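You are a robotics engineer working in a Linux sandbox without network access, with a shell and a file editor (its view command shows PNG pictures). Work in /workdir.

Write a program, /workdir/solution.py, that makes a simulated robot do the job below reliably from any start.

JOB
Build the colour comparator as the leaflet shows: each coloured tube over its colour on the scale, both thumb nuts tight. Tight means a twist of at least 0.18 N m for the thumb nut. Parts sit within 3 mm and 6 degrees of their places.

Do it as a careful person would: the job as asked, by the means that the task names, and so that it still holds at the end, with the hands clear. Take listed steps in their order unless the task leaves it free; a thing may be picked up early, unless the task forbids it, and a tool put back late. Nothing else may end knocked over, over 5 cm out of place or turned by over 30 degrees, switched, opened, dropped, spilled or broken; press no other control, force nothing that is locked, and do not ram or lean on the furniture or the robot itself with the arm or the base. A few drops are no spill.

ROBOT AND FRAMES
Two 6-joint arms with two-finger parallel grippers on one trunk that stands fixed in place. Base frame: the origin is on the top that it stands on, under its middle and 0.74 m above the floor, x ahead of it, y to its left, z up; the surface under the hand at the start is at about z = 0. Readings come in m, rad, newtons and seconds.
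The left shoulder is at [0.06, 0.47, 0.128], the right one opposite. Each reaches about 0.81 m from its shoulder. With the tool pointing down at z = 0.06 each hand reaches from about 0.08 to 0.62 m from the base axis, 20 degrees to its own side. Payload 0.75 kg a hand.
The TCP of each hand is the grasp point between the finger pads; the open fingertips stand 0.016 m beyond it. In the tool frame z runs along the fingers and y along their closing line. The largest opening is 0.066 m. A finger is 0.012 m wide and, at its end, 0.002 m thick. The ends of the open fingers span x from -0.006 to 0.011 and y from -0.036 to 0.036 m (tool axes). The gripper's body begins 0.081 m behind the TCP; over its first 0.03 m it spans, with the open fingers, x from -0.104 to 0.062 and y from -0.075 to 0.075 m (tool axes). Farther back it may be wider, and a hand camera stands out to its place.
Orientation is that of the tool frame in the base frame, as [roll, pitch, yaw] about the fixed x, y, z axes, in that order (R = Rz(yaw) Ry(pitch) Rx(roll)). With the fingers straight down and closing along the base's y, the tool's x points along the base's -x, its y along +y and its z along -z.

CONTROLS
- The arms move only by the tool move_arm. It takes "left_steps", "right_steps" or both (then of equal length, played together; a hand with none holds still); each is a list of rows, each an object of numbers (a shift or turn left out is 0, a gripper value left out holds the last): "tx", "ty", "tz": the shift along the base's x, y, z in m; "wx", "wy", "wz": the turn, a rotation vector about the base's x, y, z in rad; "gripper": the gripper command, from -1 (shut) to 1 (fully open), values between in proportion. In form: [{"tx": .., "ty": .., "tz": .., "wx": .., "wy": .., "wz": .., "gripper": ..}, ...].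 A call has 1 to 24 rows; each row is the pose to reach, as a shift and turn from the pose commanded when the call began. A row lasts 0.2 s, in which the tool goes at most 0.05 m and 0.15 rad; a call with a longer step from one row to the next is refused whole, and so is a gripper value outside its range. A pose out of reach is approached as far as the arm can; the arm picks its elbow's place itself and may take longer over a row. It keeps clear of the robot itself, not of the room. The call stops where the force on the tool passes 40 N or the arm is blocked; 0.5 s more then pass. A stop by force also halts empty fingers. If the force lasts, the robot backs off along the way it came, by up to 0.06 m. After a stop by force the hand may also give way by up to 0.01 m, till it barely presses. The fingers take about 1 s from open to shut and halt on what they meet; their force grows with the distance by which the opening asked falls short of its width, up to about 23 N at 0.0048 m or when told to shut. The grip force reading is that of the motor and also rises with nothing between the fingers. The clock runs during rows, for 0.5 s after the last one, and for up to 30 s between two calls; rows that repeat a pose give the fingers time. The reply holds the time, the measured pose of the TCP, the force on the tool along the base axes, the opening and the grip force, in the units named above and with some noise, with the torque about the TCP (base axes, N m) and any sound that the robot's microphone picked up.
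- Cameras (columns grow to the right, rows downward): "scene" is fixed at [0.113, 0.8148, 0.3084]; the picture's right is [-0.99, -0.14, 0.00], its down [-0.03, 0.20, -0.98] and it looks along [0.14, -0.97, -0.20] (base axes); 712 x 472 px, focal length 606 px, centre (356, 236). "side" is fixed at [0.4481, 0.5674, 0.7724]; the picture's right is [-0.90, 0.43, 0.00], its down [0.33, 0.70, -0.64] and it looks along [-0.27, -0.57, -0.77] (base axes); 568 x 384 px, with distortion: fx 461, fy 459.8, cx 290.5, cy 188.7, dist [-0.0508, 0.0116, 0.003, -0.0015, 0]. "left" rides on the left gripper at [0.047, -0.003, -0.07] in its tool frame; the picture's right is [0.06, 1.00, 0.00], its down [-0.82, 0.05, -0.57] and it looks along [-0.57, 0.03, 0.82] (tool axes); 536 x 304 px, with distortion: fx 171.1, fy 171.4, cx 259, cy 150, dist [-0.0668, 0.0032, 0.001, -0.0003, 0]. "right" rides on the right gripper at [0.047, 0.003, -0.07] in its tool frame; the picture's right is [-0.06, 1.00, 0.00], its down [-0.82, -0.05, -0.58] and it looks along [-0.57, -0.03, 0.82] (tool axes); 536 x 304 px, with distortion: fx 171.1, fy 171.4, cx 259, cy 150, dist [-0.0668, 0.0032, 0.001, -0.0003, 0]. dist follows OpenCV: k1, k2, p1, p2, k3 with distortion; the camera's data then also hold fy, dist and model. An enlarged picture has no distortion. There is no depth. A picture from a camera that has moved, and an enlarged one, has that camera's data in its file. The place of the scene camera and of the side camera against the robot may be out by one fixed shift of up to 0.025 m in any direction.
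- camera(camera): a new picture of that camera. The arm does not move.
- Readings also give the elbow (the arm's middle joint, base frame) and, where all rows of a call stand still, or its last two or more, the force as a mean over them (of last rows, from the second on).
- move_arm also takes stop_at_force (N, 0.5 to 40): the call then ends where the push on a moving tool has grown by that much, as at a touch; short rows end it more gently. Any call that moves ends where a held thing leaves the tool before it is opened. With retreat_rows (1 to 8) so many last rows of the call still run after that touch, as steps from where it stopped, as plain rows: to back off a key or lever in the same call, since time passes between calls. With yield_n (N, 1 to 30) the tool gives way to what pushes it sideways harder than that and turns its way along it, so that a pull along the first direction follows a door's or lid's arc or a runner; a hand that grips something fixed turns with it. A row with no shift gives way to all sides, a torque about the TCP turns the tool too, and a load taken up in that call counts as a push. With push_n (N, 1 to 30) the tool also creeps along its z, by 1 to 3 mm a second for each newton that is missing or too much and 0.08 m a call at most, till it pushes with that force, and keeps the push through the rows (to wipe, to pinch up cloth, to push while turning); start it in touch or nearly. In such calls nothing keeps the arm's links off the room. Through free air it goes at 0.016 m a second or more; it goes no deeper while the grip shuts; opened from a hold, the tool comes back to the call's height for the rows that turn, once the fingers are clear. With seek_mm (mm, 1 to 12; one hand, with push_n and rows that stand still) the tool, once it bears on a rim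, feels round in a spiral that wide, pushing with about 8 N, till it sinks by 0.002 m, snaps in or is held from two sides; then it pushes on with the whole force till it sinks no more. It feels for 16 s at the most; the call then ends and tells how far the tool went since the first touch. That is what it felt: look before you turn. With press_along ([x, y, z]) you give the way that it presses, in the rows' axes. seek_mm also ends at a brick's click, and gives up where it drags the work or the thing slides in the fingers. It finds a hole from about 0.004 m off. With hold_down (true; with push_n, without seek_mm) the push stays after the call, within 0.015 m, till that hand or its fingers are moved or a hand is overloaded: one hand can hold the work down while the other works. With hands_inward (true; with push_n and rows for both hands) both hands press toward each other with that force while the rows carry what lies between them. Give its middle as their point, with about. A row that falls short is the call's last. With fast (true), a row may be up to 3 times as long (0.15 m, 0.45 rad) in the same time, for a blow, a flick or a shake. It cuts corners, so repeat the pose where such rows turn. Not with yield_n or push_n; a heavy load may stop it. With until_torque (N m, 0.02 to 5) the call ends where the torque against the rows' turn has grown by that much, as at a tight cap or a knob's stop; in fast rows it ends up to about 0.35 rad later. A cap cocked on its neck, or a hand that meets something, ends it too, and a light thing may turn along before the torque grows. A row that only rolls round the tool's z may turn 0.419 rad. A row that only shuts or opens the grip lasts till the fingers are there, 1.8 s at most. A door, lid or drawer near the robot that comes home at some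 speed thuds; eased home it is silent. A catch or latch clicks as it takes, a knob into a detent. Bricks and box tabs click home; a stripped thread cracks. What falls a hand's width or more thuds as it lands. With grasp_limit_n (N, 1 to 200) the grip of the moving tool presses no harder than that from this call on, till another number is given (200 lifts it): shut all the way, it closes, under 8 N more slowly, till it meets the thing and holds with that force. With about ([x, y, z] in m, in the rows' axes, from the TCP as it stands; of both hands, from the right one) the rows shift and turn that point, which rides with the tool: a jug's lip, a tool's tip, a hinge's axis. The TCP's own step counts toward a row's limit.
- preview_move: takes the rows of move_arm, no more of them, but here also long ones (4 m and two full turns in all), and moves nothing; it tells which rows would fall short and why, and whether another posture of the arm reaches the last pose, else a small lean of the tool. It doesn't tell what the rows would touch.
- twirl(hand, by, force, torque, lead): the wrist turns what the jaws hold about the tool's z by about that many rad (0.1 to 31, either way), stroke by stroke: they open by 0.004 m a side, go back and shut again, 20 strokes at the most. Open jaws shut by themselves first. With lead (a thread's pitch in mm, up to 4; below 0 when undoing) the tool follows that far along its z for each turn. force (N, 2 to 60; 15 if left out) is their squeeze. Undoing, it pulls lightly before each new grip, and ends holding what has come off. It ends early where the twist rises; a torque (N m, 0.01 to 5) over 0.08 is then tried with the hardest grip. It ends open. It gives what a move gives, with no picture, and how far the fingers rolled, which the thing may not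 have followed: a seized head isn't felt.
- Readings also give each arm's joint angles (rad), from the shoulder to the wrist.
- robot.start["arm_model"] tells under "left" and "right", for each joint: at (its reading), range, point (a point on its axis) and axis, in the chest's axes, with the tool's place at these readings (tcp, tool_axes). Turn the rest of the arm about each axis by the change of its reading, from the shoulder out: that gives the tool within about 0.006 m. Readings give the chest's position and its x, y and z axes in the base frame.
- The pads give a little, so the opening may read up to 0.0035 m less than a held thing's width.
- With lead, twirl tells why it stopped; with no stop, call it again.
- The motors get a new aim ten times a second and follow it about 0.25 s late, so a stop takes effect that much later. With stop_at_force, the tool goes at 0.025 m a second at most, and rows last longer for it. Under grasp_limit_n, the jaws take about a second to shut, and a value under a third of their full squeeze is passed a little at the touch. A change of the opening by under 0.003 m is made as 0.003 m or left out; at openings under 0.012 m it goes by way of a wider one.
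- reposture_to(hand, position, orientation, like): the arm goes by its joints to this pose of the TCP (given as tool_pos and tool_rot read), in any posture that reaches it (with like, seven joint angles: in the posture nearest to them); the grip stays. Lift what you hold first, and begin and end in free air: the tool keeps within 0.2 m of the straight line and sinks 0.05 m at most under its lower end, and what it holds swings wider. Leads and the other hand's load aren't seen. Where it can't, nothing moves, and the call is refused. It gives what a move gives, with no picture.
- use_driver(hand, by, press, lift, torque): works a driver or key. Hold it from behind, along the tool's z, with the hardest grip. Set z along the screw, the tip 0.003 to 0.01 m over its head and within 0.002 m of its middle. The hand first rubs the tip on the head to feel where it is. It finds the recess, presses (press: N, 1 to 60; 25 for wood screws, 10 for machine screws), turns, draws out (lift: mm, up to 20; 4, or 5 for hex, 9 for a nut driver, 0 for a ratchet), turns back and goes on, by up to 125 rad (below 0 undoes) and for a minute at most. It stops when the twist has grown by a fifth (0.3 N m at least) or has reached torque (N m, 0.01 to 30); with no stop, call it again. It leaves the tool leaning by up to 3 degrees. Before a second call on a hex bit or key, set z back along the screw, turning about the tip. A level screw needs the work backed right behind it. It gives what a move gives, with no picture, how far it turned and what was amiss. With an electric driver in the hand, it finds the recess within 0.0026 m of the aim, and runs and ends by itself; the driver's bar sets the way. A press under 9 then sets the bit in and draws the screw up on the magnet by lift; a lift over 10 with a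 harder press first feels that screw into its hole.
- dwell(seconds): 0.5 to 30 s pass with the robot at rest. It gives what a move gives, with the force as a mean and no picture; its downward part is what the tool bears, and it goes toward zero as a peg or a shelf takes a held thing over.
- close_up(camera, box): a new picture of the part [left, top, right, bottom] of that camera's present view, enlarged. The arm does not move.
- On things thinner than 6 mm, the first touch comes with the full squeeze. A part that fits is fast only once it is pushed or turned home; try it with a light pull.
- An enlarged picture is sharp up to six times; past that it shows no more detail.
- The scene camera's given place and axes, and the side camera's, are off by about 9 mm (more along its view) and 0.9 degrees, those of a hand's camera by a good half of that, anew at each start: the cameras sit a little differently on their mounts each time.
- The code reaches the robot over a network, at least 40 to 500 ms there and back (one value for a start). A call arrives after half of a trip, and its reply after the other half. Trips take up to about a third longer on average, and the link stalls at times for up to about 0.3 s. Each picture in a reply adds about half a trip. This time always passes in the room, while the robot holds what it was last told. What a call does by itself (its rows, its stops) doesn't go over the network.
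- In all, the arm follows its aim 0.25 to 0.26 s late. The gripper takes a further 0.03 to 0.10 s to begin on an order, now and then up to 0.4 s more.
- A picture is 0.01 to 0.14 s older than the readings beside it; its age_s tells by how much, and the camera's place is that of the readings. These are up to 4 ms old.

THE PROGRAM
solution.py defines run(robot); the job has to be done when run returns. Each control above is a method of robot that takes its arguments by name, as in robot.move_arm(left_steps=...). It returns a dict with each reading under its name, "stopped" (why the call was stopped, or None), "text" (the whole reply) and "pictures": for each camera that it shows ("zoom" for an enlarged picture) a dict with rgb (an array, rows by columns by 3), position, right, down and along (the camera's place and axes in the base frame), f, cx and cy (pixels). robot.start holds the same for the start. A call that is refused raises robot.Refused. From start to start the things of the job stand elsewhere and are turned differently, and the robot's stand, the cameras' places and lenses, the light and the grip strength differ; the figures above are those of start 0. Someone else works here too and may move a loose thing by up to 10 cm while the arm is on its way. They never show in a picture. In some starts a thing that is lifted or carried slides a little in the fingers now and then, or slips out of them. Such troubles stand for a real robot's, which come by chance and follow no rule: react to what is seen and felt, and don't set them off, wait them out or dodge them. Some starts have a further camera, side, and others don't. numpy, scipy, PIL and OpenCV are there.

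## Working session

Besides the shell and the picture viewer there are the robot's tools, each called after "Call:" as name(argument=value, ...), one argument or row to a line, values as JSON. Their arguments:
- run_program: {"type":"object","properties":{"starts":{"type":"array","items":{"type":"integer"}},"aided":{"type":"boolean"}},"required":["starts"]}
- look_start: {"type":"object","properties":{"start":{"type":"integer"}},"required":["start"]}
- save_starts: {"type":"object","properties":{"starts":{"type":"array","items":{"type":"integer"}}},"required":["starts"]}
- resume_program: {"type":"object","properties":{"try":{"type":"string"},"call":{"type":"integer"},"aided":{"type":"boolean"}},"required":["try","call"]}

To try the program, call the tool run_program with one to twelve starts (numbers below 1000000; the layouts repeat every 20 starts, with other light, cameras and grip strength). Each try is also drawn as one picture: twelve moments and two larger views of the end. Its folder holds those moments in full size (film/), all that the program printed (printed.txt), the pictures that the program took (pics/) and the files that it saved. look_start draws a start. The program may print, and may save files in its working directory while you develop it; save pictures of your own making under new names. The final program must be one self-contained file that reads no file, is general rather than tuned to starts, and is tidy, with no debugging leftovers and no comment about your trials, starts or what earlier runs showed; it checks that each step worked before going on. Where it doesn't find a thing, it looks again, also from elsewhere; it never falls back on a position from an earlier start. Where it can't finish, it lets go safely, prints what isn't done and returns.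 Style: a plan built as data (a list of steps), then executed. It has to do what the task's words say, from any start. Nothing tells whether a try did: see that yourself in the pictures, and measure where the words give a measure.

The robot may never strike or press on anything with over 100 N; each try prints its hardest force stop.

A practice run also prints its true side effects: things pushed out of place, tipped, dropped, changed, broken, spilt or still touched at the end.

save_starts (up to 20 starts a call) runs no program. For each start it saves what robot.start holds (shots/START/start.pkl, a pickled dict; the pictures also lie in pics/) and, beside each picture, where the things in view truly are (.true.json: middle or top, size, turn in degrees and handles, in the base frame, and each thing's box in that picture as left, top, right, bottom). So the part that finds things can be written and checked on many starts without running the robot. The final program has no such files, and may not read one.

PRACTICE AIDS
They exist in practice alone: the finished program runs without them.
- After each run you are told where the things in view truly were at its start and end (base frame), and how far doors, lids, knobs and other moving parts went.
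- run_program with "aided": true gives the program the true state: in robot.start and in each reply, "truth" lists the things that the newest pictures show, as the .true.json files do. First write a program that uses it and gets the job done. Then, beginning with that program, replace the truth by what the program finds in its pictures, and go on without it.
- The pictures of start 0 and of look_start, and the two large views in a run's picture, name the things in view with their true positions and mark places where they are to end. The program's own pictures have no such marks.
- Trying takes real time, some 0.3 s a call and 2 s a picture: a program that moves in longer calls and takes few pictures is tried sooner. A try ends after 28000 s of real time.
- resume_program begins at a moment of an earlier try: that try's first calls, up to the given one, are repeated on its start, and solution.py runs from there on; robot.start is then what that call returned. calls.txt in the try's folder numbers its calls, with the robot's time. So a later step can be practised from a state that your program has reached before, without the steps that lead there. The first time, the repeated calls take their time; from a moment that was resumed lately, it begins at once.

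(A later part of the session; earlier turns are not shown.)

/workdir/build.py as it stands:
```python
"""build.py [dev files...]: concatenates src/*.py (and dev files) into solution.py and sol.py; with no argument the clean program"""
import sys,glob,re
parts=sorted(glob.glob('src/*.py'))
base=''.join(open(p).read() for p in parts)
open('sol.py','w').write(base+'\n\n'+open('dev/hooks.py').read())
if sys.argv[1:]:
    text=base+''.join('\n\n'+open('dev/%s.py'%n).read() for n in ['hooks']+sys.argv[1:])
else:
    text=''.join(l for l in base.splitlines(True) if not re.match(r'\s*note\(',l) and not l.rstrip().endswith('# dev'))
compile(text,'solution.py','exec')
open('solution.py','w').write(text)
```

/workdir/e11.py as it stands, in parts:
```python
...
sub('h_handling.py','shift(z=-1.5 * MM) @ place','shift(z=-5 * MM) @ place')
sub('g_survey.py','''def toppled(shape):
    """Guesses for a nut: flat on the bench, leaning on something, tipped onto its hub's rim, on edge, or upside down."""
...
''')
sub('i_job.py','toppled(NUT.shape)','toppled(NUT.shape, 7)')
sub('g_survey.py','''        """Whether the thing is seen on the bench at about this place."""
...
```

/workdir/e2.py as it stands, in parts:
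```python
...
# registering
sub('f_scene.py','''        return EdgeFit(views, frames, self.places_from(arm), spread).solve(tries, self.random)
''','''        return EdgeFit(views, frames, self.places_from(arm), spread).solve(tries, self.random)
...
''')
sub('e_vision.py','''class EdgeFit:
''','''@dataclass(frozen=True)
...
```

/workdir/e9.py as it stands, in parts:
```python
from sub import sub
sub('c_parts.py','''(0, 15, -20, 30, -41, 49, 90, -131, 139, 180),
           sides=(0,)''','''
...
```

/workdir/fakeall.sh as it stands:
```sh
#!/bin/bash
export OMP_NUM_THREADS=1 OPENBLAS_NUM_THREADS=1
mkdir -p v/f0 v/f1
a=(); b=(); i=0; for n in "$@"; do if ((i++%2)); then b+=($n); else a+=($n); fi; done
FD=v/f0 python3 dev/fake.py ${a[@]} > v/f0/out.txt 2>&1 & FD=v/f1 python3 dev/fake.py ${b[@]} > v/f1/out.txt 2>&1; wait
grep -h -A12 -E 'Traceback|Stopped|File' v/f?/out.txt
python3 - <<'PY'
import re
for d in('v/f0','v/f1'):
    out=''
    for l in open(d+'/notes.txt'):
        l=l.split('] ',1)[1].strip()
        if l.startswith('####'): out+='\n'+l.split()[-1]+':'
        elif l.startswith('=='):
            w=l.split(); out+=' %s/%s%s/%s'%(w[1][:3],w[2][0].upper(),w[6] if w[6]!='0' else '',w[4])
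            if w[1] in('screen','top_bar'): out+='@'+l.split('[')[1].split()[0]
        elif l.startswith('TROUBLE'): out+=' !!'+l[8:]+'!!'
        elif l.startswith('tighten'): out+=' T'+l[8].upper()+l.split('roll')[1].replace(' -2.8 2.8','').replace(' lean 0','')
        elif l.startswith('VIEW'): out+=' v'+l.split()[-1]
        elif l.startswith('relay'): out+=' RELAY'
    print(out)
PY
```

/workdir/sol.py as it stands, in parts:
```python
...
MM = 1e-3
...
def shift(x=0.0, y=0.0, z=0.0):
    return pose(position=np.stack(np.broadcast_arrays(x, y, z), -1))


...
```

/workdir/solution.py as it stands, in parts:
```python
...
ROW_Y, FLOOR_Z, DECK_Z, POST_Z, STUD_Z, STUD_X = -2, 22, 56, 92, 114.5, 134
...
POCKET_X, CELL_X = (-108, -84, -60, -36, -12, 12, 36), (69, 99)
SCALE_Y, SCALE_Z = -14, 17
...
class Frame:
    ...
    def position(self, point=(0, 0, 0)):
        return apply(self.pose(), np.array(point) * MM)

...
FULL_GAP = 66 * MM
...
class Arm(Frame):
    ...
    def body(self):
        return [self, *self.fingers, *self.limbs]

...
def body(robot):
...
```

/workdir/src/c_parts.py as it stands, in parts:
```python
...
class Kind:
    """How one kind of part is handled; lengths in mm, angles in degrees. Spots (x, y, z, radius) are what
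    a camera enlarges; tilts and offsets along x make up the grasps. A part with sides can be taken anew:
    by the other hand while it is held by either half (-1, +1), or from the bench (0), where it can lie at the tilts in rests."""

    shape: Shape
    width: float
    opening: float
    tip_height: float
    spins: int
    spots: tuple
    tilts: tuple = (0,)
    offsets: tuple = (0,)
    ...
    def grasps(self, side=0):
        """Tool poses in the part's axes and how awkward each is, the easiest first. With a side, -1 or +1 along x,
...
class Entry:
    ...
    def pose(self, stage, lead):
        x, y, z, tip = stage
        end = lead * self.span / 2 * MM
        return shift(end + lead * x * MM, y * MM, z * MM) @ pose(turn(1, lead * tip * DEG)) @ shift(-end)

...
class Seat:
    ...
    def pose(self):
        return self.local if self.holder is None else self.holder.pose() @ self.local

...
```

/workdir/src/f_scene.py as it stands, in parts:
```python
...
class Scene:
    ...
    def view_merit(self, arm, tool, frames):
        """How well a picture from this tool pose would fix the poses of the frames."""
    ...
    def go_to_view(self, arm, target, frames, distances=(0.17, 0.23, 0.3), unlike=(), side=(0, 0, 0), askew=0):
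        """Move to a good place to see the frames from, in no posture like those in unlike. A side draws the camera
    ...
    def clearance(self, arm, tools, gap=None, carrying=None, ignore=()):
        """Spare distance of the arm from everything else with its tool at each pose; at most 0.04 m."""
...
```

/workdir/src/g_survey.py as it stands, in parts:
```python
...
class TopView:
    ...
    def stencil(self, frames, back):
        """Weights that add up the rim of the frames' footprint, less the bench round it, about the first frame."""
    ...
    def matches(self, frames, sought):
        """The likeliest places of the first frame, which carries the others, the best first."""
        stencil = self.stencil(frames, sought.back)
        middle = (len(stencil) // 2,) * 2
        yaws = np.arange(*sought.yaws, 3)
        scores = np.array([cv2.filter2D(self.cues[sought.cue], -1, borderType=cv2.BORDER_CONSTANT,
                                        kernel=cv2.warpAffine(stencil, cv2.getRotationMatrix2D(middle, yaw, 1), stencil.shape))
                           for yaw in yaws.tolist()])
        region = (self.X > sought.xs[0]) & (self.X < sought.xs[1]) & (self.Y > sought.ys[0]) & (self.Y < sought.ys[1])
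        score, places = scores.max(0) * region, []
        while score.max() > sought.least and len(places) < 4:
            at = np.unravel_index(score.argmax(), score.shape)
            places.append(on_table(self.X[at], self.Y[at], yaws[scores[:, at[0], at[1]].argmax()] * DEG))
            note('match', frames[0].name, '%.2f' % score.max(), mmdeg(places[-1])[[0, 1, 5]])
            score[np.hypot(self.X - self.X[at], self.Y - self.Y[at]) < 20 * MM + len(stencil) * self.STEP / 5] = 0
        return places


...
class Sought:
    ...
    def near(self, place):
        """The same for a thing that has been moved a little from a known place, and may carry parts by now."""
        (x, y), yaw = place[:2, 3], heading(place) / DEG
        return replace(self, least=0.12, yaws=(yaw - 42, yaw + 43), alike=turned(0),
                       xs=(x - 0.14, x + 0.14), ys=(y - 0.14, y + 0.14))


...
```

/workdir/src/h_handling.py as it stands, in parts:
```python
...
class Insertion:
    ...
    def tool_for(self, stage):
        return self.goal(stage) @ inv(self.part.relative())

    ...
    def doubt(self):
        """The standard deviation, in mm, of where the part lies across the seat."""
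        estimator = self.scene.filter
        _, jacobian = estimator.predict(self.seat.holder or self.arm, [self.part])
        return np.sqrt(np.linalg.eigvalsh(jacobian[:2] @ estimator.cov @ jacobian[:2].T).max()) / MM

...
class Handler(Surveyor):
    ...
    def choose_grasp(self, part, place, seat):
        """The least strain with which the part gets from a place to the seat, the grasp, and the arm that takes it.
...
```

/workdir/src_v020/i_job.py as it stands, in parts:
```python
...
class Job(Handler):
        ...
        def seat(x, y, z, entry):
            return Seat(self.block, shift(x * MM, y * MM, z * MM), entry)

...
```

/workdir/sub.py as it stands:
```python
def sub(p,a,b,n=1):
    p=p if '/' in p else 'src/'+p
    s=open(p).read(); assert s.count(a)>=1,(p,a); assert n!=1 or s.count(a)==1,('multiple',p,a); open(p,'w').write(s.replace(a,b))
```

```bash
cd /workdir && PYTHONPATH=. python3 -c "
from sub import sub
sub('h_handling.py','ways = shift(z=np.array([0, 25]) * MM) @ tools[free, None]','ways = shift(z=np.array([4, 25]) * MM) @ tools[free, None]')
" && python3 build.py main && cp -r src src_v029 && time ./fakeall.sh $(seq 0 19)
```

```text
0: v4 v1 scr/R/1.7@2. red/L/1.5 ora/L/1.4 yel/L/1.5 gre/L/1.5 tea/L15/1.8 blu/L15/1.8 pur/L15/1.9 top/R/1.2@-2. thu/R15/2.0 TL thu/R20/2.1 TR lon/L30/1.5 lon/L45/3.6
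2: v4 v2 scr/R/1.7@2. red/L30/2.4 ora/L15/2.3 yel/L15/2.1 gre/L15/1.7 tea/L15/1.6 blu/L15/1.6 pur/L/1.5 top/R/1.2@2. thu/R/1.7 TR thu/R15/2.0 TL lon/L15/0.7 lon/L15/0.9
4: v4 v1 scr/R/1.7@2. red/L/1.4 ora/L/1.4 yel/L/1.4 gre/L15/1.6 tea/L15/1.6 blu/L30/2.2 pur/L30/2.3 top/R/1.2@-2. thu/R/1.7 TL thu/R20/2.1 TR lon/R45/2.4 lon/L55/4.1
6: v4 v23 scr/R50/18.9@-29.84 RELAY red/L/1.4 ora/L/1.4 yel/L/1.4 gre/L/1.4 tea/L/1.3 blu/L/1.3 pur/L/1.3 top/L/1.3@2. thu/L30/2.8 TL thu/R20/2.2 TL lean 4 lon/L15/0.6 lon/L15/1.0
8: v4 v22 scr/R/1.8@2. red/L/1.4 ora/L/1.4 yel/L/1.4 gre/L/1.5 tea/L15/1.6 blu/L15/1.6 pur/L15/1.9 top/R/1.2@-2. thu/R/1.7 TL thu/R20/2.6 TR lon/L30/1.8 lon/R45/2.8
10: v4 v4 scr/R/1.8@2. red/L/1.5 ora/L/1.4 yel/L/1.4 gre/L/1.4 tea/L/1.3 blu/L/1.3 pur/L/1.3 top/R/1.3@-2. thu/R/1.7 TR thu/R41/3.3 TL lon/L/0.5 lon/L/0.6
12: v4 v7 scr/R/1.7@2. red/L/1.4 ora/L/1.4 yel/L/1.4 gre/L/1.4 tea/L/1.4 blu/L15/1.5 pur/L15/1.5 top/R/1.2@-2. thu/L15/2.0 TL thu/R/1.7 TR lon/L30/1.3 lon/R45/2.6
14: v4 v3 scr/R/1.8@2. red/L15/2.0 ora/L15/2.5 yel/L15/2.1 gre/L/1.6 tea/L/1.5 blu/L15/1.7 pur/L/1.6 top/R/1.3@2. thu/R/1.7 TR thu/R30/2.7 TL lon/L/0.6 lon/L/0.9
16: v4 v22 scr/R/1.7@2. red/L30/2.5 ora/L30/2.3 yel/L15/2.7 gre/L15/1.7 tea/L15/1.6 blu/L/1.3 pur/L/1.3 top/R/1.3@-2. thu/R/1.7 TR thu/R15/2.0 TL lon/L/0.5 lon/L/0.8
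18: v4 v23 scr/R/1.7@2. red/L/1.4 ora/L30/3.1 yel/L/1.3 gre/L/1.4 tea/L/1.3 blu/L/1.3 pur/L30/3.4 top/R/1.2@-2. thu/L/1.7 TL thu/R/1.7 TR lon/L15/0.7 lon/L30/1.7

1: v4 v3 scr/R/1.7@2. red/L/1.4 ora/L/1.4 yel/L/1.4 gre/L/1.4 tea/L/1.5 blu/L15/1.5 pur/L15/1.6 top/R/1.2@-2. thu/R15/2.0 TL thu/R/1.7 TR lon/L30/1.5 lon/R45/2.6
3: v4 v12 scr/R/1.7@2. red/L/1.4 ora/L/1.5 yel/L/1.4 gre/L/1.5 tea/L/1.5 blu/L15/1.7 pur/L15/1.6 top/R/1.2@-2. thu/R20/2.2 TL thu/R/1.7 TR lon/L30/1.3 lon/R45/2.8
5: v4 v22 scr/R30/2.7@-2.27 red/L/1.4 ora/L/1.4 yel/L/1.4 gre/L/1.4 tea/L/1.3 blu/L/1.3 pur/L/1.3 top/R30/2.2@2.27 thu/L20/2.4 TL thu/R/1.7 TL lon/L/0.5 lon/L/0.6
7: v4 v6 scr/R/1.7@2. red/L/1.4 ora/L/1.4 yel/L/1.4 gre/L/1.4 tea/L/1.3 blu/L/1.3 pur/L/1.3 top/R/1.2@-2. thu/R20/2.3 TL thu/R/1.7 TR lon/L15/0.6 lon/L15/0.9
9: v4 v23 scr/R10/1.9@3.36 red/L/1.4 ora/L/1.4 yel/L/1.3 gre/L/1.4 tea/L/1.4 blu/L15/1.5 pur/L15/1.6 top/R/1.2@-2. thu/L/1.8 TL thu/R/1.7 TR lon/L30/1.4 lon/L45/2.9
11: v4 v2 scr/R/1.7@2. red/L30/2.4 ora/L30/2.4 yel/L15/2.0 gre/L15/1.6 tea/L15/1.6 blu/L/1.4 pur/L/1.4 top/R/1.2@2. thu/R/1.7 TR thu/R41/3.3 TL lon/L/0.5 lon/L/0.6
13: v4 v27 scr/R/1.7@2. red/L30/2.3 ora/L15/1.8 yel/L15/2.0 gre/L15/1.6 tea/L15/1.6 blu/L/1.5 pur/L/1.4 top/R/1.2@-2. thu/R15/2.0 TR lean 1 thu/R/1.7 TR lon/L15/0.6 lon/L15/0.9
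15: v4 v3 scr/R/1.7@2. red/L15/1.8 ora/L15/1.7 yel/L/1.5 gre/L/1.5 tea/L/1.4 blu/L/1.3 pur/L/1.3 top/R/2.2@2. thu/R/1.9 TR thu/L15/2.0 TL lon/L/0.5 lon/L/0.6
17: v4 v7 scr/R10/2.0@3.36 red/L/1.4 ora/L/2.0 yel/L/1.3 gre/L/1.4 tea/L/1.3 blu/L/1.3 pur/L/1.4 top/R/1.4@2. thu/R30/2.7 TL thu/R/1.7 TR lon/L30/1.3 lon/L30/1.6
19: v4 v22 scr/R/1.7@2. red/L15/1.6 ora/L15/1.8 yel/L15/2.1 gre/L15/1.8 tea/L15/1.7 blu/L15/1.6 pur/L15/1.6 top/R/1.2@-2. thu/R/1.8 TR thu/R15/2.0 TR lon/L15/0.7 lon/L30/1.7
real	6m20.426s
user	11m46.692s
sys	0m14.526s
```

```bash
cd /workdir && python3 build.py && python3 unused.py; grep -nE 'note\(|# dev|DEV|truth|pickle|open\(|print\(' solution.py; wc -l solution.py; awk 'length>130{print FILENAME": "FNR": "length}' solution.py; python3 -m pyflakes solution.py 2>&1 | head; grep -nE '^\s*#' solution.py
```

```text
lines 2223 longest 135 over 125: 10
['dev']
2221:            print(f"Stopped: {trouble}. Not done: " + "; ".join(left.goal for left in PLAN[number:]) + ".")
2223:    print("The colour comparator is built.")
2223 solution.py
solution.py: 1661: 135
solution.py: 1709: 132
python3.13: No module named pyflakes
22:# ---------------------------------------------------------------- poses
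117:# ---------------------------------------------------------------- shapes
214:# ---------------------------------------------------------------- the kit and the hands
215:# Origins lie under the middle of each thing. The block's x runs along its scale, its y toward the screen.
376:# ---------------------------------------------------------------- estimation
476:# ---------------------------------------------------------------- parts and their seats
632:# ---------------------------------------------------------------- arms
899:# ---------------------------------------------------------------- pictures
1094:# ---------------------------------------------------------------- the scene: looking and moving
1153:    # -- looking
1236:    # -- moving
1340:# ---------------------------------------------------------------- finding things
1583:# ---------------------------------------------------------------- picking and placing
1730:    # -- choosing
1783:    # -- checking
1830:    # -- taking and leaving
1959:# ---------------------------------------------------------------- turning nuts
2051:# ---------------------------------------------------------------- the job
2077:    # -- finding
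2126:    # -- building
2142:    # -- troubles
```

```bash
cd /workdir && awk 'length>122{print FNR": "length": "$0}' solution.py; cat unused.py
```

```text
487: 129:     by the other hand while it is held by either half (-1, +1), or from the bench (0), where it can lie at the tilts in rests."""
541: 130:            (0, 15, -20, 30, 49, -41, 65, -65, 90, -90, 115, -115, 139, -131, 160, -160, 180), sides=(0,), rests=(0, 90, -90, 180))
577: 126: STUDS = Entry((0, 0, 36, 2.2), (0, 0, 34, 2.2), (0, 0, 25, 2.2), ((0, 0, 15, 2.2), (0, 0, 8, 0.5)), 0.9, 4.8, span=2 * STUD_X)
921: 125:         bent = [x * gain + 2 * p1 * x * y + p2 * (square + 2 * x * x), y * gain + p1 * (square + 2 * y * y) + 2 * p2 * x * y]
1293: 126:             way = np.r_[0, np.cumsum(np.linalg.norm(np.diff(corners, axis=0) * (1, 0.5, 1, 0.15, 0.25, 0.25), axis=1) + 1e-6)]
1388: 127:                                         kernel=cv2.warpAffine(stencil, cv2.getRotationMatrix2D(middle, yaw, 1), stencil.shape))
1560: 126:             self.go_to_view(arm, landmark.position((0, 0, 40)), [landmark], (0.19, 0.25) if fused else (0.26, 0.32), postures)
1661: 135:                 self.scene.go_to_view(other, self.part.position(), [self.part, self.seat.holder], (0.2, 0.26, 0.33), self.watched_from)
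1709: 132:         if holder and (self.entry.watched or arm.shunned or scene.view_merit(arm, self.tool_for(self.entry.gate), [holder]) < -0.7):
1825: 123:         """Whether the part is seen in the seat: a round one at a glance from where the arm is, else on a closer search."""
1929: 123:             free = free[self.clearance(arm, shift(z=20 * MM) @ tools[free], FULL_GAP, ignore=arm.partner.body()) > 18 * MM]
1931: 128:             strain = self.strain(arm, ways, part.kind.opening * MM, [part]) + 8 * np.hypot(x[free] - near[0], y[free] - near[1])
2115: 123:         patches = [[(x + dx, SCALE_Y, SCALE_Z + dz) for dx in (-4, 4) for dz in np.arange(-3, 3.1, 0.5)] for x in POCKET_X]
2133: 126:             self.chosen[place] = min(parts, key=lambda part: len(parts) > 1 and self.choose_grasp(part, part.pose(), seat)[0])
2160: 125:         """Free the arms and look for what is in doubt. A part whose grasp has failed twice is put back, to be taken anew."""
import ast,sys,collections,re
src=open('solution.py').read(); t=ast.parse(src)
loads=collections.Counter()
for n in ast.walk(t):
    if isinstance(n,ast.Name) and isinstance(n.ctx,ast.Load): loads[n.id]+=1
    if isinstance(n,ast.Attribute) and isinstance(n.ctx,ast.Load): loads[n.attr]+=1
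for n in ast.walk(t):
    if isinstance(n,(ast.FunctionDef,ast.ClassDef)) and not loads[n.name] and not n.name.startswith('__'): print('def',n.name)
    if isinstance(n,(ast.Import,ast.ImportFrom)):
        for a in n.names:
            if not loads[a.asname or a.name]: print('import',a.name)
    if isinstance(n,ast.Attribute) and isinstance(n.ctx,ast.Store) and not loads[n.attr]: print('attr',n.attr)
    if isinstance(n,ast.Name) and isinstance(n.ctx,ast.Store) and not loads[n.id] and n.id!='_': print('name',n.id,n.lineno)
    if isinstance(n,ast.FunctionDef):
        l={m.id for m in ast.walk(n) if isinstance(m,ast.Name) and isinstance(m.ctx,ast.Load)}
        s={m.id for m in ast.walk(n) if isinstance(m,ast.Name) and isinstance(m.ctx,ast.Store)}|{a.arg for a in n.args.args}
        if s-l-{'_','self','cls'}: print('local',n.name,s-l-{'_','self','cls'})
print('lines',src.count('\n'),'longest',max(map(len,src.splitlines())),'over 125:',sum(len(l)>125 for l in src.splitlines()))
print([w for w in('note(','dev','truth','open(','pickle') if w in src])
```

```bash
cd /workdir && cat > v/ed.py <<'EOF'
from sub import sub
sub('c_parts.py','''    a camera enlarges; tilts and offsets along x make up the grasps. A part with sides can be taken anew:
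    by the other hand while it is held by either half (-1, +1), or from the bench (0), where it can lie at the tilts in rests."""''',
'''    a camera enlarges; tilts and offsets along x make up the grasps. A part with sides can be taken anew:
    by the other hand while it is held by either half (-1, +1), or from the bench (0), where it can lie at
    the tilts in rests."""''')
sub('c_parts.py','''160, -160, 180), sides=(0,), rests=(0, 90, -90, 180))''','''160, -160, 180),
           sides=(0,), rests=(0, 90, -90, 180))''')
sub('c_parts.py','''(0, 0, 8, 0.5)), 0.9, 4.8, span=2 * STUD_X)''','''(0, 0, 8, 0.5)), 0.9, 4.8,
              span=2 * STUD_X)''')
sub('e_vision.py','''p2 * (square + 2 * x * x), y * gain''','''p2 * (square + 2 * x * x),
                y * gain''')
sub('f_scene.py','''            way = np.r_[0, np.cumsum(np.linalg.norm(np.diff(corners, axis=0) * (1, 0.5, 1, 0.15, 0.25, 0.25), axis=1) + 1e-6)]
''','''            legs = np.linalg.norm(np.diff(corners, axis=0) * (1, 0.5, 1, 0.15, 0.25, 0.25), axis=1)
            way = np.r_[0, np.cumsum(legs + 1e-6)]
''')
sub('g_survey.py','''        scores = np.array([cv2.filter2D(self.cues[sought.cue], -1, borderType=cv2.BORDER_CONSTANT,
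                                        kernel=cv2.warpAffine(stencil, cv2.getRotationMatrix2D(middle, yaw, 1), stencil.shape))
                           for yaw in yaws.tolist()])
''','''        kernels = [cv2.warpAffine(stencil, cv2.getRotationMatrix2D(middle, yaw, 1), stencil.shape) for yaw in yaws.tolist()]
        cue = self.cues[sought.cue]
        scores = np.array([cv2.filter2D(cue, -1, kernel, borderType=cv2.BORDER_CONSTANT) for kernel in kernels])
''')
sub('g_survey.py','''        kernels = [cv2.warpAffine(stencil, cv2.getRotationMatrix2D(middle, yaw, 1), stencil.shape) for yaw in yaws.tolist()]
''','''        kernels = [cv2.warpAffine(stencil, cv2.getRotationMatrix2D(middle, float(yaw), 1), stencil.shape) for yaw in yaws]
''')
sub('g_survey.py','''            self.go_to_view(arm, landmark.position((0, 0, 40)), [landmark], (0.19, 0.25) if fused else (0.26, 0.32), postures)
''','''            distances = (0.19, 0.25) if fused else (0.26, 0.32)
            self.go_to_view(arm, landmark.position((0, 0, 40)), [landmark], distances, postures)
''')
sub('h_handling.py','''                self.scene.go_to_view(other, self.part.position(), [self.part, self.seat.holder], (0.2, 0.26, 0.33), self.watched_from)
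''','''                self.scene.go_to_view(other, self.part.position(), [self.part, self.seat.holder], (0.2, 0.26, 0.33),
                                      self.watched_from)
''')
sub('h_handling.py','''        if holder and (self.entry.watched or arm.shunned or scene.view_merit(arm, self.tool_for(self.entry.gate), [holder]) < -0.7):
''','''        if holder and (self.entry.watched or arm.shunned
                       or scene.view_merit(arm, self.tool_for(self.entry.gate), [holder]) < -0.7):
''')
sub('h_handling.py','''        """Whether the part is seen in the seat: a round one at a glance from where the arm is, else on a closer search."""''',
'''        """Whether the part is seen in the seat: a round one at a glance from where the arm is, else on a search."""''')
sub('h_handling.py','''            free = free[self.clearance(arm, shift(z=20 * MM) @ tools[free], FULL_GAP, ignore=arm.partner.body()) > 18 * MM]
''','''            spare = self.clearance(arm, shift(z=20 * MM) @ tools[free], FULL_GAP, ignore=arm.partner.body())
            free = free[spare > 18 * MM]
''')
sub('h_handling.py','''            strain = self.strain(arm, ways, part.kind.opening * MM, [part]) + 8 * np.hypot(x[free] - near[0], y[free] - near[1])
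''','''            away = np.hypot(x[free] - near[0], y[free] - near[1])
            strain = self.strain(arm, ways, part.kind.opening * MM, [part]) + 8 * away
''')
sub('i_job.py','''        patches = [[(x + dx, SCALE_Y, SCALE_Z + dz) for dx in (-4, 4) for dz in np.arange(-3, 3.1, 0.5)] for x in POCKET_X]
''','''        patches = [[(x + dx, SCALE_Y, SCALE_Z + dz) for dx in (-4, 4) for dz in np.arange(-3, 3.1, 0.5)]
                   for x in POCKET_X]
''')
sub('i_job.py','''            self.chosen[place] = min(parts, key=lambda part: len(parts) > 1 and self.choose_grasp(part, part.pose(), seat)[0])
''','''            if len(parts) > 1:
                parts.sort(key=lambda part: self.choose_grasp(part, part.pose(), seat)[0])
            self.chosen[place] = parts[0]
''')
sub('i_job.py','''        """Free the arms and look for what is in doubt. A part whose grasp has failed twice is put back, to be taken anew."""''',
'''        """Free the arms and look for what is in doubt. After two failures in one grasp, put the part back."""''')
EOF
PYTHONPATH=. python3 v/ed.py && python3 build.py main && ./fakeall.sh 6 13 && python3 build.py && python3 unused.py && md5sum solution.py && rm -rf src_v030 && cp -r src src_v030
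```

```text
6: v4 v23 scr/R50/18.9@-29.84 RELAY red/L/1.4 ora/L/1.4 yel/L/1.4 gre/L/1.4 tea/L/1.3 blu/L/1.3 pur/L/1.3 top/L/1.3@2. thu/L30/2.8 TL thu/R20/2.2 TL lean 4 lon/L15/0.6 lon/L15/1.0

13: v4 v27 scr/R/1.7@2. red/L30/2.3 ora/L15/1.8 yel/L15/2.0 gre/L15/1.6 tea/L15/1.6 blu/L/1.5 pur/L/1.4 top/R/1.2@-2. thu/R15/2.0 TR lean 1 thu/R/1.7 TR lon/L15/0.6 lon/L15/0.9
lines 2236 longest 122 over 125: 0
['dev']
de947247e2b0837b6f60d206390e998e  solution.py
```

Call:
run_program(
  starts=[110,111,112,113,114,115,116,117,118,119],
)

```text
start 110: the program ran to its end; ended at 1235 s after 1269 calls; force stops 0; side effects: none; picture: runs/030_start110/film.png
truly, at the start (base frame, m): comparator block middle [0.218, 0.058, 0.057], turned 132.0 degrees; red standard tube middle [0.347, 0.357, 0.04], turned -90.0 degrees; orange standard tube middle [0.287, 0.407, 0.04], turned -90.0 degrees; yellow standard tube middle [0.407, 0.358, 0.04], turned -90.0 degrees; green standard tube middle [0.288, 0.307, 0.04], turned -90.0 degrees; teal standard tube middle [0.348, 0.307, 0.04], turned -90.0 degrees; blue standard tube middle [0.287, 0.357, 0.04], turned -90.0 degrees; purple standard tube middle [0.347, 0.407, 0.04], turned -90.0 degrees; long sample cell middle [0.407, 0.408, 0.064], turned -90.0 degrees; long sample cell middle [0.408, 0.308, 0.064], turned -90.0 degrees; milky screen middle [0.325, -0.196, 0.029], turned 164.0 degrees; top bar middle [0.339, -0.15, 0.018], turned 164.0 degrees; thumb nut middle [0.157, -0.37, 0.008], turned -41.0 degrees; thumb nut middle [0.325, -0.28, 0.008], turned -66.0 degrees; parts rest middle [0.332, -0.172, 0.01], turned 164.0 degrees; tube block middle [0.347, 0.357, 0.014], turned -90.0 degrees
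truly, at the end (base frame, m): comparator block middle [0.218, 0.056, 0.057], turned 129.0 degrees; red standard tube middle [0.287, -0.026, 0.057], turned -65.0 degrees; orange standard tube middle [0.273, -0.007, 0.057], turned -96.0 degrees; yellow standard tube middle [0.257, 0.011, 0.057], turned -65.0 degrees; green standard tube middle [0.242, 0.029, 0.057], turned -96.0 degrees; teal standard tube middle [0.227, 0.048, 0.057], turned -171.0 degrees; blue standard tube middle [0.212, 0.066, 0.057], turned -140.0 degrees; purple standard tube middle [0.196, 0.085, 0.057], turned -155.0 degrees; long sample cell middle [0.175, 0.111, 0.081], turned -144.0 degrees; long sample cell middle [0.156, 0.134, 0.081], turned -111.0 degrees; milky screen middle [0.208, 0.049, 0.047], turned -51.0 degrees; top bar middle [0.219, 0.059, 0.097], turned 129.0 degrees; thumb nut middle [0.134, 0.161, 0.109], turned -160.0 degrees; thumb nut middle [0.304, -0.046, 0.109], turned -51.0 degrees; tube block middle [0.347, 0.357, 0.014], turned -90.0 degrees; parts rest middle [0.332, -0.172, 0.01], turned 164.0 degrees
The colour comparator is built.

start 111: the program ran to its end; ended at 1139 s after 979 calls; force stops 0; side effects: none; picture: runs/030_start111/film.png
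truly, at the start (base frame, m): comparator block middle [0.277, -0.033, 0.057], turned 70.0 degrees; red standard tube middle [0.235, 0.234, 0.04], turned -88.0 degrees; orange standard tube middle [0.173, 0.282, 0.04], turned -88.0 degrees; yellow standard tube middle [0.295, 0.237, 0.04], turned -88.0 degrees; green standard tube middle [0.177, 0.182, 0.04], turned -88.0 degrees; teal standard tube middle [0.237, 0.184, 0.04], turned -88.0 degrees; blue standard tube middle [0.175, 0.232, 0.04], turned -88.0 degrees; purple standard tube middle [0.233, 0.284, 0.04], turned -88.0 degrees; long sample cell middle [0.293, 0.286, 0.064], turned -88.0 degrees; long sample cell middle [0.297, 0.187, 0.064], turned -88.0 degrees; milky screen middle [0.285, -0.331, 0.029], turned -179.0 degrees; top bar middle [0.285, -0.283, 0.018], turned -179.0 degrees; thumb nut middle [0.201, -0.487, 0.008], turned 179.0 degrees; thumb nut middle [0.119, -0.148, 0.008], turned 43.0 degrees; leaflet middle [0.51, 0.012, 0.133], turned -85.0 degrees; tube block middle [0.235, 0.234, 0.014], turned -88.0 degrees
truly, at the end (base frame, m): comparator block middle [0.274, -0.034, 0.057], turned 70.0 degrees; red standard tube middle [0.239, -0.136, 0.057], turned 113.0 degrees; orange standard tube middle [0.247, -0.114, 0.057], turned -21.0 degrees; yellow standard tube middle [0.255, -0.091, 0.057], turned -80.0 degrees; green standard tube middle [0.263, -0.068, 0.057], turned -94.0 degrees; teal standard tube middle [0.272, -0.046, 0.057], turned -155.0 degrees; blue standard tube middle [0.28, -0.023, 0.057], turned 25.0 degrees; purple standard tube middle [0.288, -0.001, 0.057], turned 175.0 degrees; long sample cell middle [0.3, 0.03, 0.081], turned -110.0 degrees; long sample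 cell middle [0.31, 0.058, 0.081], turned -140.0 degrees; milky screen middle [0.263, -0.029, 0.047], turned -110.0 degrees; top bar middle [0.275, -0.035, 0.097], turned 70.0 degrees; thumb nut middle [0.322, 0.091, 0.109], turned 56.0 degrees; thumb nut middle [0.23, -0.16, 0.109], turned 26.0 degrees; parts rest middle [0.285, -0.306, 0.01], turned -179.0 degrees; tube block middle [0.235, 0.234, 0.014], turned -88.0 degrees
The colour comparator is built.

start 112: the program ran to its end; ended at 1266 s after 960 calls; force stops 0; side effects: none; picture: runs/030_start112/film.png
truly, at the start (base frame, m): comparator block middle [0.232, -0.045, 0.057], turned -87.0 degrees; red standard tube middle [0.28, 0.226, 0.04], turned -99.0 degrees; orange standard tube middle [0.228, 0.284, 0.04], turned -99.0 degrees; yellow standard tube middle [0.339, 0.216, 0.04], turned -99.0 degrees; green standard tube middle [0.213, 0.185, 0.04], turned -99.0 degrees; teal standard tube middle [0.272, 0.176, 0.04], turned -99.0 degrees; blue standard tube middle [0.22, 0.235, 0.04], turned -99.0 degrees; purple standard tube middle [0.287, 0.275, 0.04], turned -99.0 degrees; long sample cell middle [0.347, 0.266, 0.064], turned -99.0 degrees; long sample cell middle [0.331, 0.167, 0.064], turned -99.0 degrees; milky screen middle [0.175, -0.304, 0.029], turned 176.0 degrees; top bar middle [0.178, -0.256, 0.018], turned 176.0 degrees; thumb nut middle [0.153, -0.134, 0.008], turned -24.0 degrees; thumb nut middle [0.032, -0.136, 0.008], turned -56.0 degrees; tube block middle [0.28, 0.226, 0.014], turned -99.0 degrees; leaflet middle [0.517, 0.065, 0.133], turned -84.0 degrees
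truly, at the end (base frame, m): comparator block middle [0.228, -0.045, 0.057], turned -88.0 degrees; red standard tube middle [0.222, 0.063, 0.057], turned -103.0 degrees; orange standard tube middle [0.223, 0.04, 0.057], turned -102.0 degrees; yellow standard tube middle [0.224, 0.015, 0.057], turned -72.0 degrees; green standard tube middle [0.225, -0.009, 0.057], turned -102.0 degrees; teal standard tube middle [0.226, -0.033, 0.057], turned -163.0 degrees; blue standard tube middle [0.227, -0.057, 0.057], turned -119.0 degrees; purple standard tube middle [0.228, -0.081, 0.057], turned -146.0 degrees; long sample cell middle [0.229, -0.114, 0.081], turned -132.0 degrees; long sample cell middle [0.231, -0.143, 0.081], turned -58.0 degrees; milky screen middle [0.241, -0.043, 0.047], turned -88.0 degrees; top bar middle [0.227, -0.044, 0.097], turned -87.0 degrees; thumb nut middle [0.232, -0.179, 0.109], turned -56.0 degrees; thumb nut middle [0.221, 0.089, 0.109], turned -87.0 degrees; parts rest middle [0.177, -0.279, 0.01], turned 176.0 degrees; tube block middle [0.279, 0.226, 0.014], turned -99.0 degrees
The colour comparator is built.

start 113: the program ran to its end; ended at 1387 s after 947 calls; force stops 0; side effects: none; picture: runs/030_start113/film.png
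truly, at the start (base frame, m): comparator block middle [0.288, -0.038, 0.057], turned 178.0 degrees; red standard tube middle [0.421, 0.198, 0.04], turned -61.0 degrees; orange standard tube middle [0.344, 0.212, 0.04], turned -61.0 degrees; yellow standard tube middle [0.474, 0.227, 0.04], turned -61.0 degrees; green standard tube middle [0.394, 0.125, 0.04], turned -61.0 degrees; teal standard tube middle [0.446, 0.154, 0.04], turned -61.0 degrees; blue standard tube middle [0.369, 0.168, 0.04], turned -61.0 degrees; purple standard tube middle [0.397, 0.241, 0.04], turned -61.0 degrees; long sample cell middle [0.449, 0.271, 0.064], turned -61.0 degrees; long sample cell middle [0.498, 0.183, 0.064], turned -61.0 degrees; milky screen middle [0.365, -0.351, 0.029], turned 173.0 degrees; top bar middle [0.371, -0.303, 0.018], turned 173.0 degrees; thumb nut middle [0.331, -0.14, 0.008], turned 31.0 degrees; thumb nut middle [0.39, -0.154, 0.008], turned -121.0 degrees; tube block middle [0.421, 0.198, 0.014], turned -61.0 degrees; parts rest middle [0.368, -0.326, 0.01], turned 173.0 degrees
truly, at the end (base frame, m): comparator block middle [0.288, -0.043, 0.057], turned 178.0 degrees; red standard tube middle [0.396, -0.045, 0.057], turned -137.0 degrees; orange standard tube middle [0.372, -0.045, 0.057], turned -77.0 degrees; yellow standard tube middle [0.348, -0.043, 0.057], turned -32.0 degrees; green standard tube middle [0.324, -0.042, 0.057], turned -48.0 degrees; teal standard tube middle [0.3, -0.042, 0.057], turned -92.0 degrees; blue standard tube middle [0.276, -0.041, 0.057], turned -47.0 degrees; purple standard tube middle [0.252, -0.04, 0.057], turned 103.0 degrees; long sample cell middle [0.189, -0.037, 0.081], turned -63.0 degrees; long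 sample cell middle [0.219, -0.039, 0.081], turned -108.0 degrees; milky screen middle [0.289, -0.055, 0.047], turned 178.0 degrees; top bar middle [0.289, -0.041, 0.097], turned 178.0 degrees; thumb nut middle [0.422, -0.046, 0.109], turned 12.0 degrees; thumb nut middle [0.154, -0.036, 0.109], turned -99.0 degrees; parts rest middle [0.368, -0.326, 0.01], turned 173.0 degrees; tube block middle [0.421, 0.198, 0.014], turned -61.0 degrees
The colour comparator is built.

start 114: the program ran to its end; ended at 1603 s after 1213 calls; force stops 0; side effects: none; picture: runs/030_start114/film.png
truly, at the start (base frame, m): comparator block middle [0.253, 0.009, 0.057], turned 85.0 degrees; red standard tube middle [0.224, 0.286, 0.04], turned -121.0 degrees; orange standard tube middle [0.198, 0.359, 0.04], turned -121.0 degrees; yellow standard tube middle [0.275, 0.255, 0.04], turned -121.0 degrees; green standard tube middle [0.147, 0.273, 0.04], turned -121.0 degrees; teal standard tube middle [0.198, 0.243, 0.04], turned -121.0 degrees; blue standard tube middle [0.172, 0.316, 0.04], turned -121.0 degrees; purple standard tube middle [0.25, 0.328, 0.04], turned -121.0 degrees; long sample cell middle [0.301, 0.298, 0.064], turned -121.0 degrees; long sample cell middle [0.25, 0.212, 0.064], turned -121.0 degrees; milky screen middle [0.185, -0.271, 0.029], turned 176.0 degrees; top bar middle [0.189, -0.223, 0.018], turned 176.0 degrees; thumb nut middle [0.195, -0.336, 0.008], turned 20.0 degrees; thumb nut middle [0.357, -0.38, 0.008], turned -134.0 degrees; leaflet middle [0.473, -0.034, 0.133], turned -97.0 degrees; tube block middle [0.224, 0.286, 0.014], turned -121.0 degrees
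truly, at the end (base frame, m): comparator block middle [0.248, 0.008, 0.057], turned 85.0 degrees; red standard tube middle [0.242, -0.1, 0.057], turned -94.0 degrees; orange standard tube middle [0.244, -0.076, 0.057], turned -34.0 degrees; yellow standard tube middle [0.245, -0.052, 0.057], turned 115.0 degrees; green standard tube middle [0.247, -0.028, 0.057], turned -110.0 degrees; teal standard tube middle [0.25, -0.005, 0.057], turned -170.0 degrees; blue standard tube middle [0.251, 0.019, 0.057], turned -124.0 degrees; purple standard tube middle [0.253, 0.043, 0.057], turned -170.0 degrees; long sample cell middle [0.255, 0.077, 0.081], turned -154.0 degrees; long sample cell middle [0.259, 0.106, 0.081], turned -124.0 degrees; milky screen middle [0.235, 0.009, 0.047], turned 85.0 degrees; top bar middle [0.251, 0.009, 0.097], turned 85.0 degrees; thumb nut middle [0.261, 0.141, 0.109], turned -122.0 degrees; thumb nut middle [0.239, -0.126, 0.109], turned -111.0 degrees; tube block middle [0.224, 0.286, 0.014], turned -121.0 degrees; parts rest middle [0.187, -0.246, 0.01], turned 176.0 degrees
The colour comparator is built.

start 115: the program ran to its end; ended at 861 s after 901 calls; force stops 0; side effects: none; picture: runs/030_start115/film.png
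truly, at the start (base frame, m): comparator block middle [0.227, 0.019, 0.057], turned 133.0 degrees; red standard tube middle [0.451, 0.31, 0.04], turned -79.0 degrees; orange standard tube middle [0.382, 0.348, 0.04], turned -79.0 degrees; yellow standard tube middle [0.51, 0.322, 0.04], turned -79.0 degrees; green standard tube middle [0.401, 0.25, 0.04], turned -79.0 degrees; teal standard tube middle [0.46, 0.261, 0.04], turned -79.0 degrees; blue standard tube middle [0.392, 0.299, 0.04], turned -79.0 degrees; purple standard tube middle [0.441, 0.359, 0.04], turned -79.0 degrees; long sample cell middle [0.5, 0.371, 0.064], turned -79.0 degrees; long sample cell middle [0.519, 0.272, 0.064], turned -79.0 degrees; milky screen middle [0.341, -0.282, 0.029], turned -161.0 degrees; top bar middle [0.325, -0.237, 0.018], turned -161.0 degrees; thumb nut middle [0.285, -0.374, 0.008], turned -143.0 degrees; thumb nut middle [0.422, 0.002, 0.008], turned 162.0 degrees; tube block middle [0.451, 0.31, 0.014], turned -79.0 degrees; parts rest middle [0.333, -0.258, 0.01], turned -161.0 degrees
truly, at the end (base frame, m): comparator block middle [0.228, 0.017, 0.057], turned 133.0 degrees; red standard tube middle [0.303, -0.061, 0.057], turned -124.0 degrees; orange standard tube middle [0.287, -0.043, 0.057], turned -137.0 degrees; yellow standard tube middle [0.27, -0.026, 0.057], turned -77.0 degrees; green standard tube middle [0.253, -0.008, 0.057], turned -107.0 degrees; teal standard tube middle [0.237, 0.009, 0.057], turned -152.0 degrees; blue standard tube middle [0.221, 0.027, 0.057], turned -98.0 degrees; purple standard tube middle [0.205, 0.045, 0.057], turned -137.0 degrees; long sample cell middle [0.5, 0.371, 0.064], turned -79.0 degrees; long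 sample cell middle [0.519, 0.272, 0.064], turned -79.0 degrees; milky screen middle [0.219, 0.009, 0.047], turned -47.0 degrees; top bar middle [0.229, 0.018, 0.098], turned 133.0 degrees; thumb nut middle [0.32, -0.08, 0.109], turned -175.0 degrees; thumb nut middle [0.368, -0.026, 0.012], turned 114.0 degrees; parts rest middle [0.333, -0.258, 0.01], turned -161.0 degrees; tube block middle [0.451, 0.31, 0.014], turned -79.0 degrees
Stopped: no arm can bring the thumb nut to its place. Not done: set a thumb nut on the right stud; screw the right thumb nut tight; put a long cell in at TEST; put a long cell in at BLANK; take the hands clear.

start 116: the program ran to its end; ended at 1130 s after 1087 calls; force stops 0; side effects: none; picture: runs/030_start116/film.png
truly, at the start (base frame, m): comparator block middle [0.278, -0.032, 0.057], turned 108.0 degrees; red standard tube middle [0.296, 0.22, 0.04], turned -89.0 degrees; orange standard tube middle [0.235, 0.269, 0.04], turned -89.0 degrees; yellow standard tube middle [0.356, 0.221, 0.04], turned -89.0 degrees; green standard tube middle [0.237, 0.169, 0.04], turned -89.0 degrees; teal standard tube middle [0.297, 0.17, 0.04], turned -89.0 degrees; blue standard tube middle [0.236, 0.219, 0.04], turned -89.0 degrees; purple standard tube middle [0.295, 0.27, 0.04], turned -89.0 degrees; long sample cell middle [0.355, 0.271, 0.064], turned -89.0 degrees; long sample cell middle [0.357, 0.171, 0.064], turned -89.0 degrees; milky screen middle [0.304, -0.358, 0.029], turned 174.0 degrees; top bar middle [0.309, -0.31, 0.018], turned 174.0 degrees; thumb nut middle [0.464, -0.177, 0.008], turned -105.0 degrees; thumb nut middle [0.4, -0.116, 0.008], turned 84.0 degrees; tube block middle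 [0.296, 0.22, 0.014], turned -89.0 degrees; leaflet middle [0.632, 0.009, 0.133], turned -90.0 degrees
truly, at the end (base frame, m): comparator block middle [0.273, -0.034, 0.057], turned 108.0 degrees; red standard tube middle [0.308, -0.136, 0.057], turned 122.0 degrees; orange standard tube middle [0.301, -0.113, 0.057], turned 107.0 degrees; yellow standard tube middle [0.293, -0.09, 0.057], turned -72.0 degrees; green standard tube middle [0.287, -0.068, 0.057], turned -87.0 degrees; teal standard tube middle [0.279, -0.045, 0.057], turned -117.0 degrees; blue standard tube middle [0.272, -0.022, 0.057], turned -117.0 degrees; purple standard tube middle [0.264, 0.001, 0.057], turned -162.0 degrees; long sample cell middle [0.254, 0.033, 0.081], turned -132.0 degrees; long sample cell middle [0.244, 0.061, 0.081], turned -117.0 degrees; milky screen middle [0.262, -0.038, 0.047], turned -72.0 degrees; top bar middle [0.274, -0.033, 0.097], turned 108.0 degrees; thumb nut middle [0.234, 0.095, 0.109], turned -98.0 degrees; thumb nut middle [0.316, -0.161, 0.109], turned 20.0 degrees; parts rest middle [0.307, -0.333, 0.01], turned 174.0 degrees; tube block middle [0.296, 0.22, 0.014], turned -89.0 degrees
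The colour comparator is built.

start 117: the program ran to its end; ended at 1089 s after 995 calls; force stops 0; side effects: none; picture: runs/030_start117/film.png
truly, at the start (base frame, m): comparator block middle [0.308, 0.032, 0.057], turned -63.0 degrees; red standard tube middle [0.233, 0.285, 0.04], turned -96.0 degrees; orange standard tube middle [0.178, 0.341, 0.04], turned -96.0 degrees; yellow standard tube middle [0.293, 0.279, 0.04], turned -96.0 degrees; green standard tube middle [0.169, 0.241, 0.04], turned -96.0 degrees; teal standard tube middle [0.228, 0.235, 0.04], turned -96.0 degrees; blue standard tube middle [0.173, 0.291, 0.04], turned -96.0 degrees; purple standard tube middle [0.238, 0.335, 0.04], turned -96.0 degrees; long sample cell middle [0.298, 0.329, 0.064], turned -96.0 degrees; long sample cell middle [0.288, 0.23, 0.064], turned -96.0 degrees; milky screen middle [0.247, -0.26, 0.029], turned -180.0 degrees; top bar middle [0.246, -0.212, 0.018], turned -180.0 degrees; thumb nut middle [0.254, -0.428, 0.008], turned -117.0 degrees; thumb nut middle [0.243, -0.313, 0.008], turned -163.0 degrees; leaflet middle [0.547, -0.077, 0.133], turned -90.0 degrees; tube block middle [0.233, 0.285, 0.014], turned -96.0 degrees
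truly, at the end (base frame, m): comparator block middle [0.305, 0.035, 0.057], turned -64.0 degrees; red standard tube middle [0.257, 0.131, 0.057], turned -95.0 degrees; orange standard tube middle [0.266, 0.109, 0.057], turned -79.0 degrees; yellow standard tube middle [0.278, 0.088, 0.057], turned -65.0 degrees; green standard tube middle [0.288, 0.066, 0.057], turned -95.0 degrees; teal standard tube middle [0.298, 0.044, 0.057], turned -163.0 degrees; blue standard tube middle [0.309, 0.023, 0.057], turned -109.0 degrees; purple standard tube middle [0.319, 0.001, 0.057], turned -154.0 degrees; long sample cell middle [0.333, -0.028, 0.081], turned -123.0 degrees; long sample cell middle [0.346, -0.055, 0.081], turned -109.0 degrees; milky screen middle [0.316, 0.041, 0.047], turned 116.0 degrees; top bar middle [0.303, 0.035, 0.097], turned -64.0 degrees; thumb nut middle [0.362, -0.087, 0.109], turned -85.0 degrees; thumb nut middle [0.245, 0.155, 0.109], turned -24.0 degrees; tube block middle [0.233, 0.285, 0.014], turned -96.0 degrees; parts rest middle [0.247, -0.234, 0.01], turned -180.0 degrees
The colour comparator is built.

start 118: the program ran to its end; ended at 1280 s after 1011 calls; force stops 0; side effects: none; picture: runs/030_start118/film.png
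truly, at the start (base frame, m): comparator block middle [0.142, 0.0, 0.057], turned -92.0 degrees; red standard tube middle [0.088, 0.263, 0.04], turned -88.0 degrees; orange standard tube middle [0.026, 0.311, 0.04], turned -88.0 degrees; yellow standard tube middle [0.148, 0.264, 0.04], turned -88.0 degrees; green standard tube middle [0.029, 0.211, 0.04], turned -88.0 degrees; teal standard tube middle [0.089, 0.213, 0.04], turned -88.0 degrees; blue standard tube middle [0.028, 0.261, 0.04], turned -88.0 degrees; purple standard tube middle [0.086, 0.313, 0.04], turned -88.0 degrees; long sample cell middle [0.146, 0.314, 0.064], turned -88.0 degrees; long sample cell middle [0.149, 0.214, 0.064], turned -88.0 degrees; milky screen middle [0.181, -0.292, 0.029], turned -180.0 degrees; top bar middle [0.181, -0.244, 0.018], turned -180.0 degrees; thumb nut middle [0.243, -0.021, 0.008], turned -27.0 degrees; thumb nut middle [0.25, -0.152, 0.008], turned -141.0 degrees; sample bottle middle [0.548, -0.48, 0.068], turned -105.0 degrees; sample bottle middle [0.56, -0.56, 0.068], turned -104.0 degrees
truly, at the end (base frame, m): comparator block middle [0.139, 0.0, 0.057], turned -91.0 degrees; red standard tube middle [0.14, 0.108, 0.057], turned -77.0 degrees; orange standard tube middle [0.139, 0.084, 0.057], turned -106.0 degrees; yellow standard tube middle [0.138, 0.06, 0.057], turned -76.0 degrees; green standard tube middle [0.138, 0.036, 0.057], turned -76.0 degrees; teal standard tube middle [0.138, 0.012, 0.057], turned -166.0 degrees; blue standard tube middle [0.137, -0.012, 0.057], turned -61.0 degrees; purple standard tube middle [0.137, -0.036, 0.057], turned 134.0 degrees; long sample cell middle [0.135, -0.098, 0.081], turned 0.0 degrees; long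 sample cell middle [0.136, -0.069, 0.081], turned -91.0 degrees; milky screen middle [0.151, -0.001, 0.047], turned -91.0 degrees; top bar middle [0.138, 0.001, 0.097], turned -91.0 degrees; thumb nut middle [0.14, 0.134, 0.109], turned -35.0 degrees; thumb nut middle [0.134, -0.134, 0.109], turned -119.0 degrees; parts rest middle [0.181, -0.268, 0.01], turned -180.0 degrees; sample bottle middle [0.548, -0.48, 0.068], turned -105.0 degrees
The colour comparator is built.

start 119: the program ran to its end; ended at 1269 s after 980 calls; force stops 0; side effects: none; picture: runs/030_start119/film.png
truly, at the start (base frame, m): comparator block middle [0.258, -0.063, 0.057], turned -168.0 degrees; red standard tube middle [0.312, 0.221, 0.04], turned -92.0 degrees; orange standard tube middle [0.254, 0.273, 0.04], turned -92.0 degrees; yellow standard tube middle [0.372, 0.22, 0.04], turned -92.0 degrees; green standard tube middle [0.251, 0.173, 0.04], turned -92.0 degrees; teal standard tube middle [0.31, 0.171, 0.04], turned -92.0 degrees; blue standard tube middle [0.252, 0.223, 0.04], turned -92.0 degrees; purple standard tube middle [0.314, 0.271, 0.04], turned -92.0 degrees; long sample cell middle [0.374, 0.27, 0.064], turned -92.0 degrees; long sample cell middle [0.37, 0.17, 0.064], turned -92.0 degrees; milky screen middle [0.299, -0.354, 0.029], turned 175.0 degrees; top bar middle [0.304, -0.306, 0.018], turned 175.0 degrees; thumb nut middle [0.229, -0.235, 0.008], turned -151.0 degrees; thumb nut middle [0.489, -0.018, 0.008], turned -43.0 degrees; tube block middle [0.312, 0.221, 0.014], turned -92.0 degrees; parts rest middle [0.301, -0.328, 0.01], turned 175.0 degrees
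truly, at the end (base frame, m): comparator block middle [0.259, -0.068, 0.057], turned -169.0 degrees; red standard tube middle [0.365, -0.046, 0.057], turned -66.0 degrees; orange standard tube middle [0.341, -0.05, 0.057], turned -79.0 degrees; yellow standard tube middle [0.318, -0.055, 0.057], turned -19.0 degrees; green standard tube middle [0.294, -0.059, 0.057], turned -35.0 degrees; teal standard tube middle [0.271, -0.064, 0.057], turned -65.0 degrees; blue standard tube middle [0.247, -0.068, 0.057], turned -65.0 degrees; purple standard tube middle [0.224, -0.073, 0.057], turned -94.0 degrees; long sample cell middle [0.191, -0.079, 0.081], turned -139.0 degrees; long sample cell middle [0.161, -0.085, 0.081], turned -65.0 degrees; milky screen middle [0.263, -0.08, 0.047], turned -169.0 degrees; top bar middle [0.259, -0.067, 0.097], turned -169.0 degrees; thumb nut middle [0.39, -0.041, 0.109], turned -154.0 degrees; thumb nut middle [0.127, -0.091, 0.109], turned -55.0 degrees; parts rest middle [0.301, -0.328, 0.01], turned 175.0 degrees; tube block middle [0.312, 0.221, 0.014], turned -92.0 degrees
The colour comparator is built.
```

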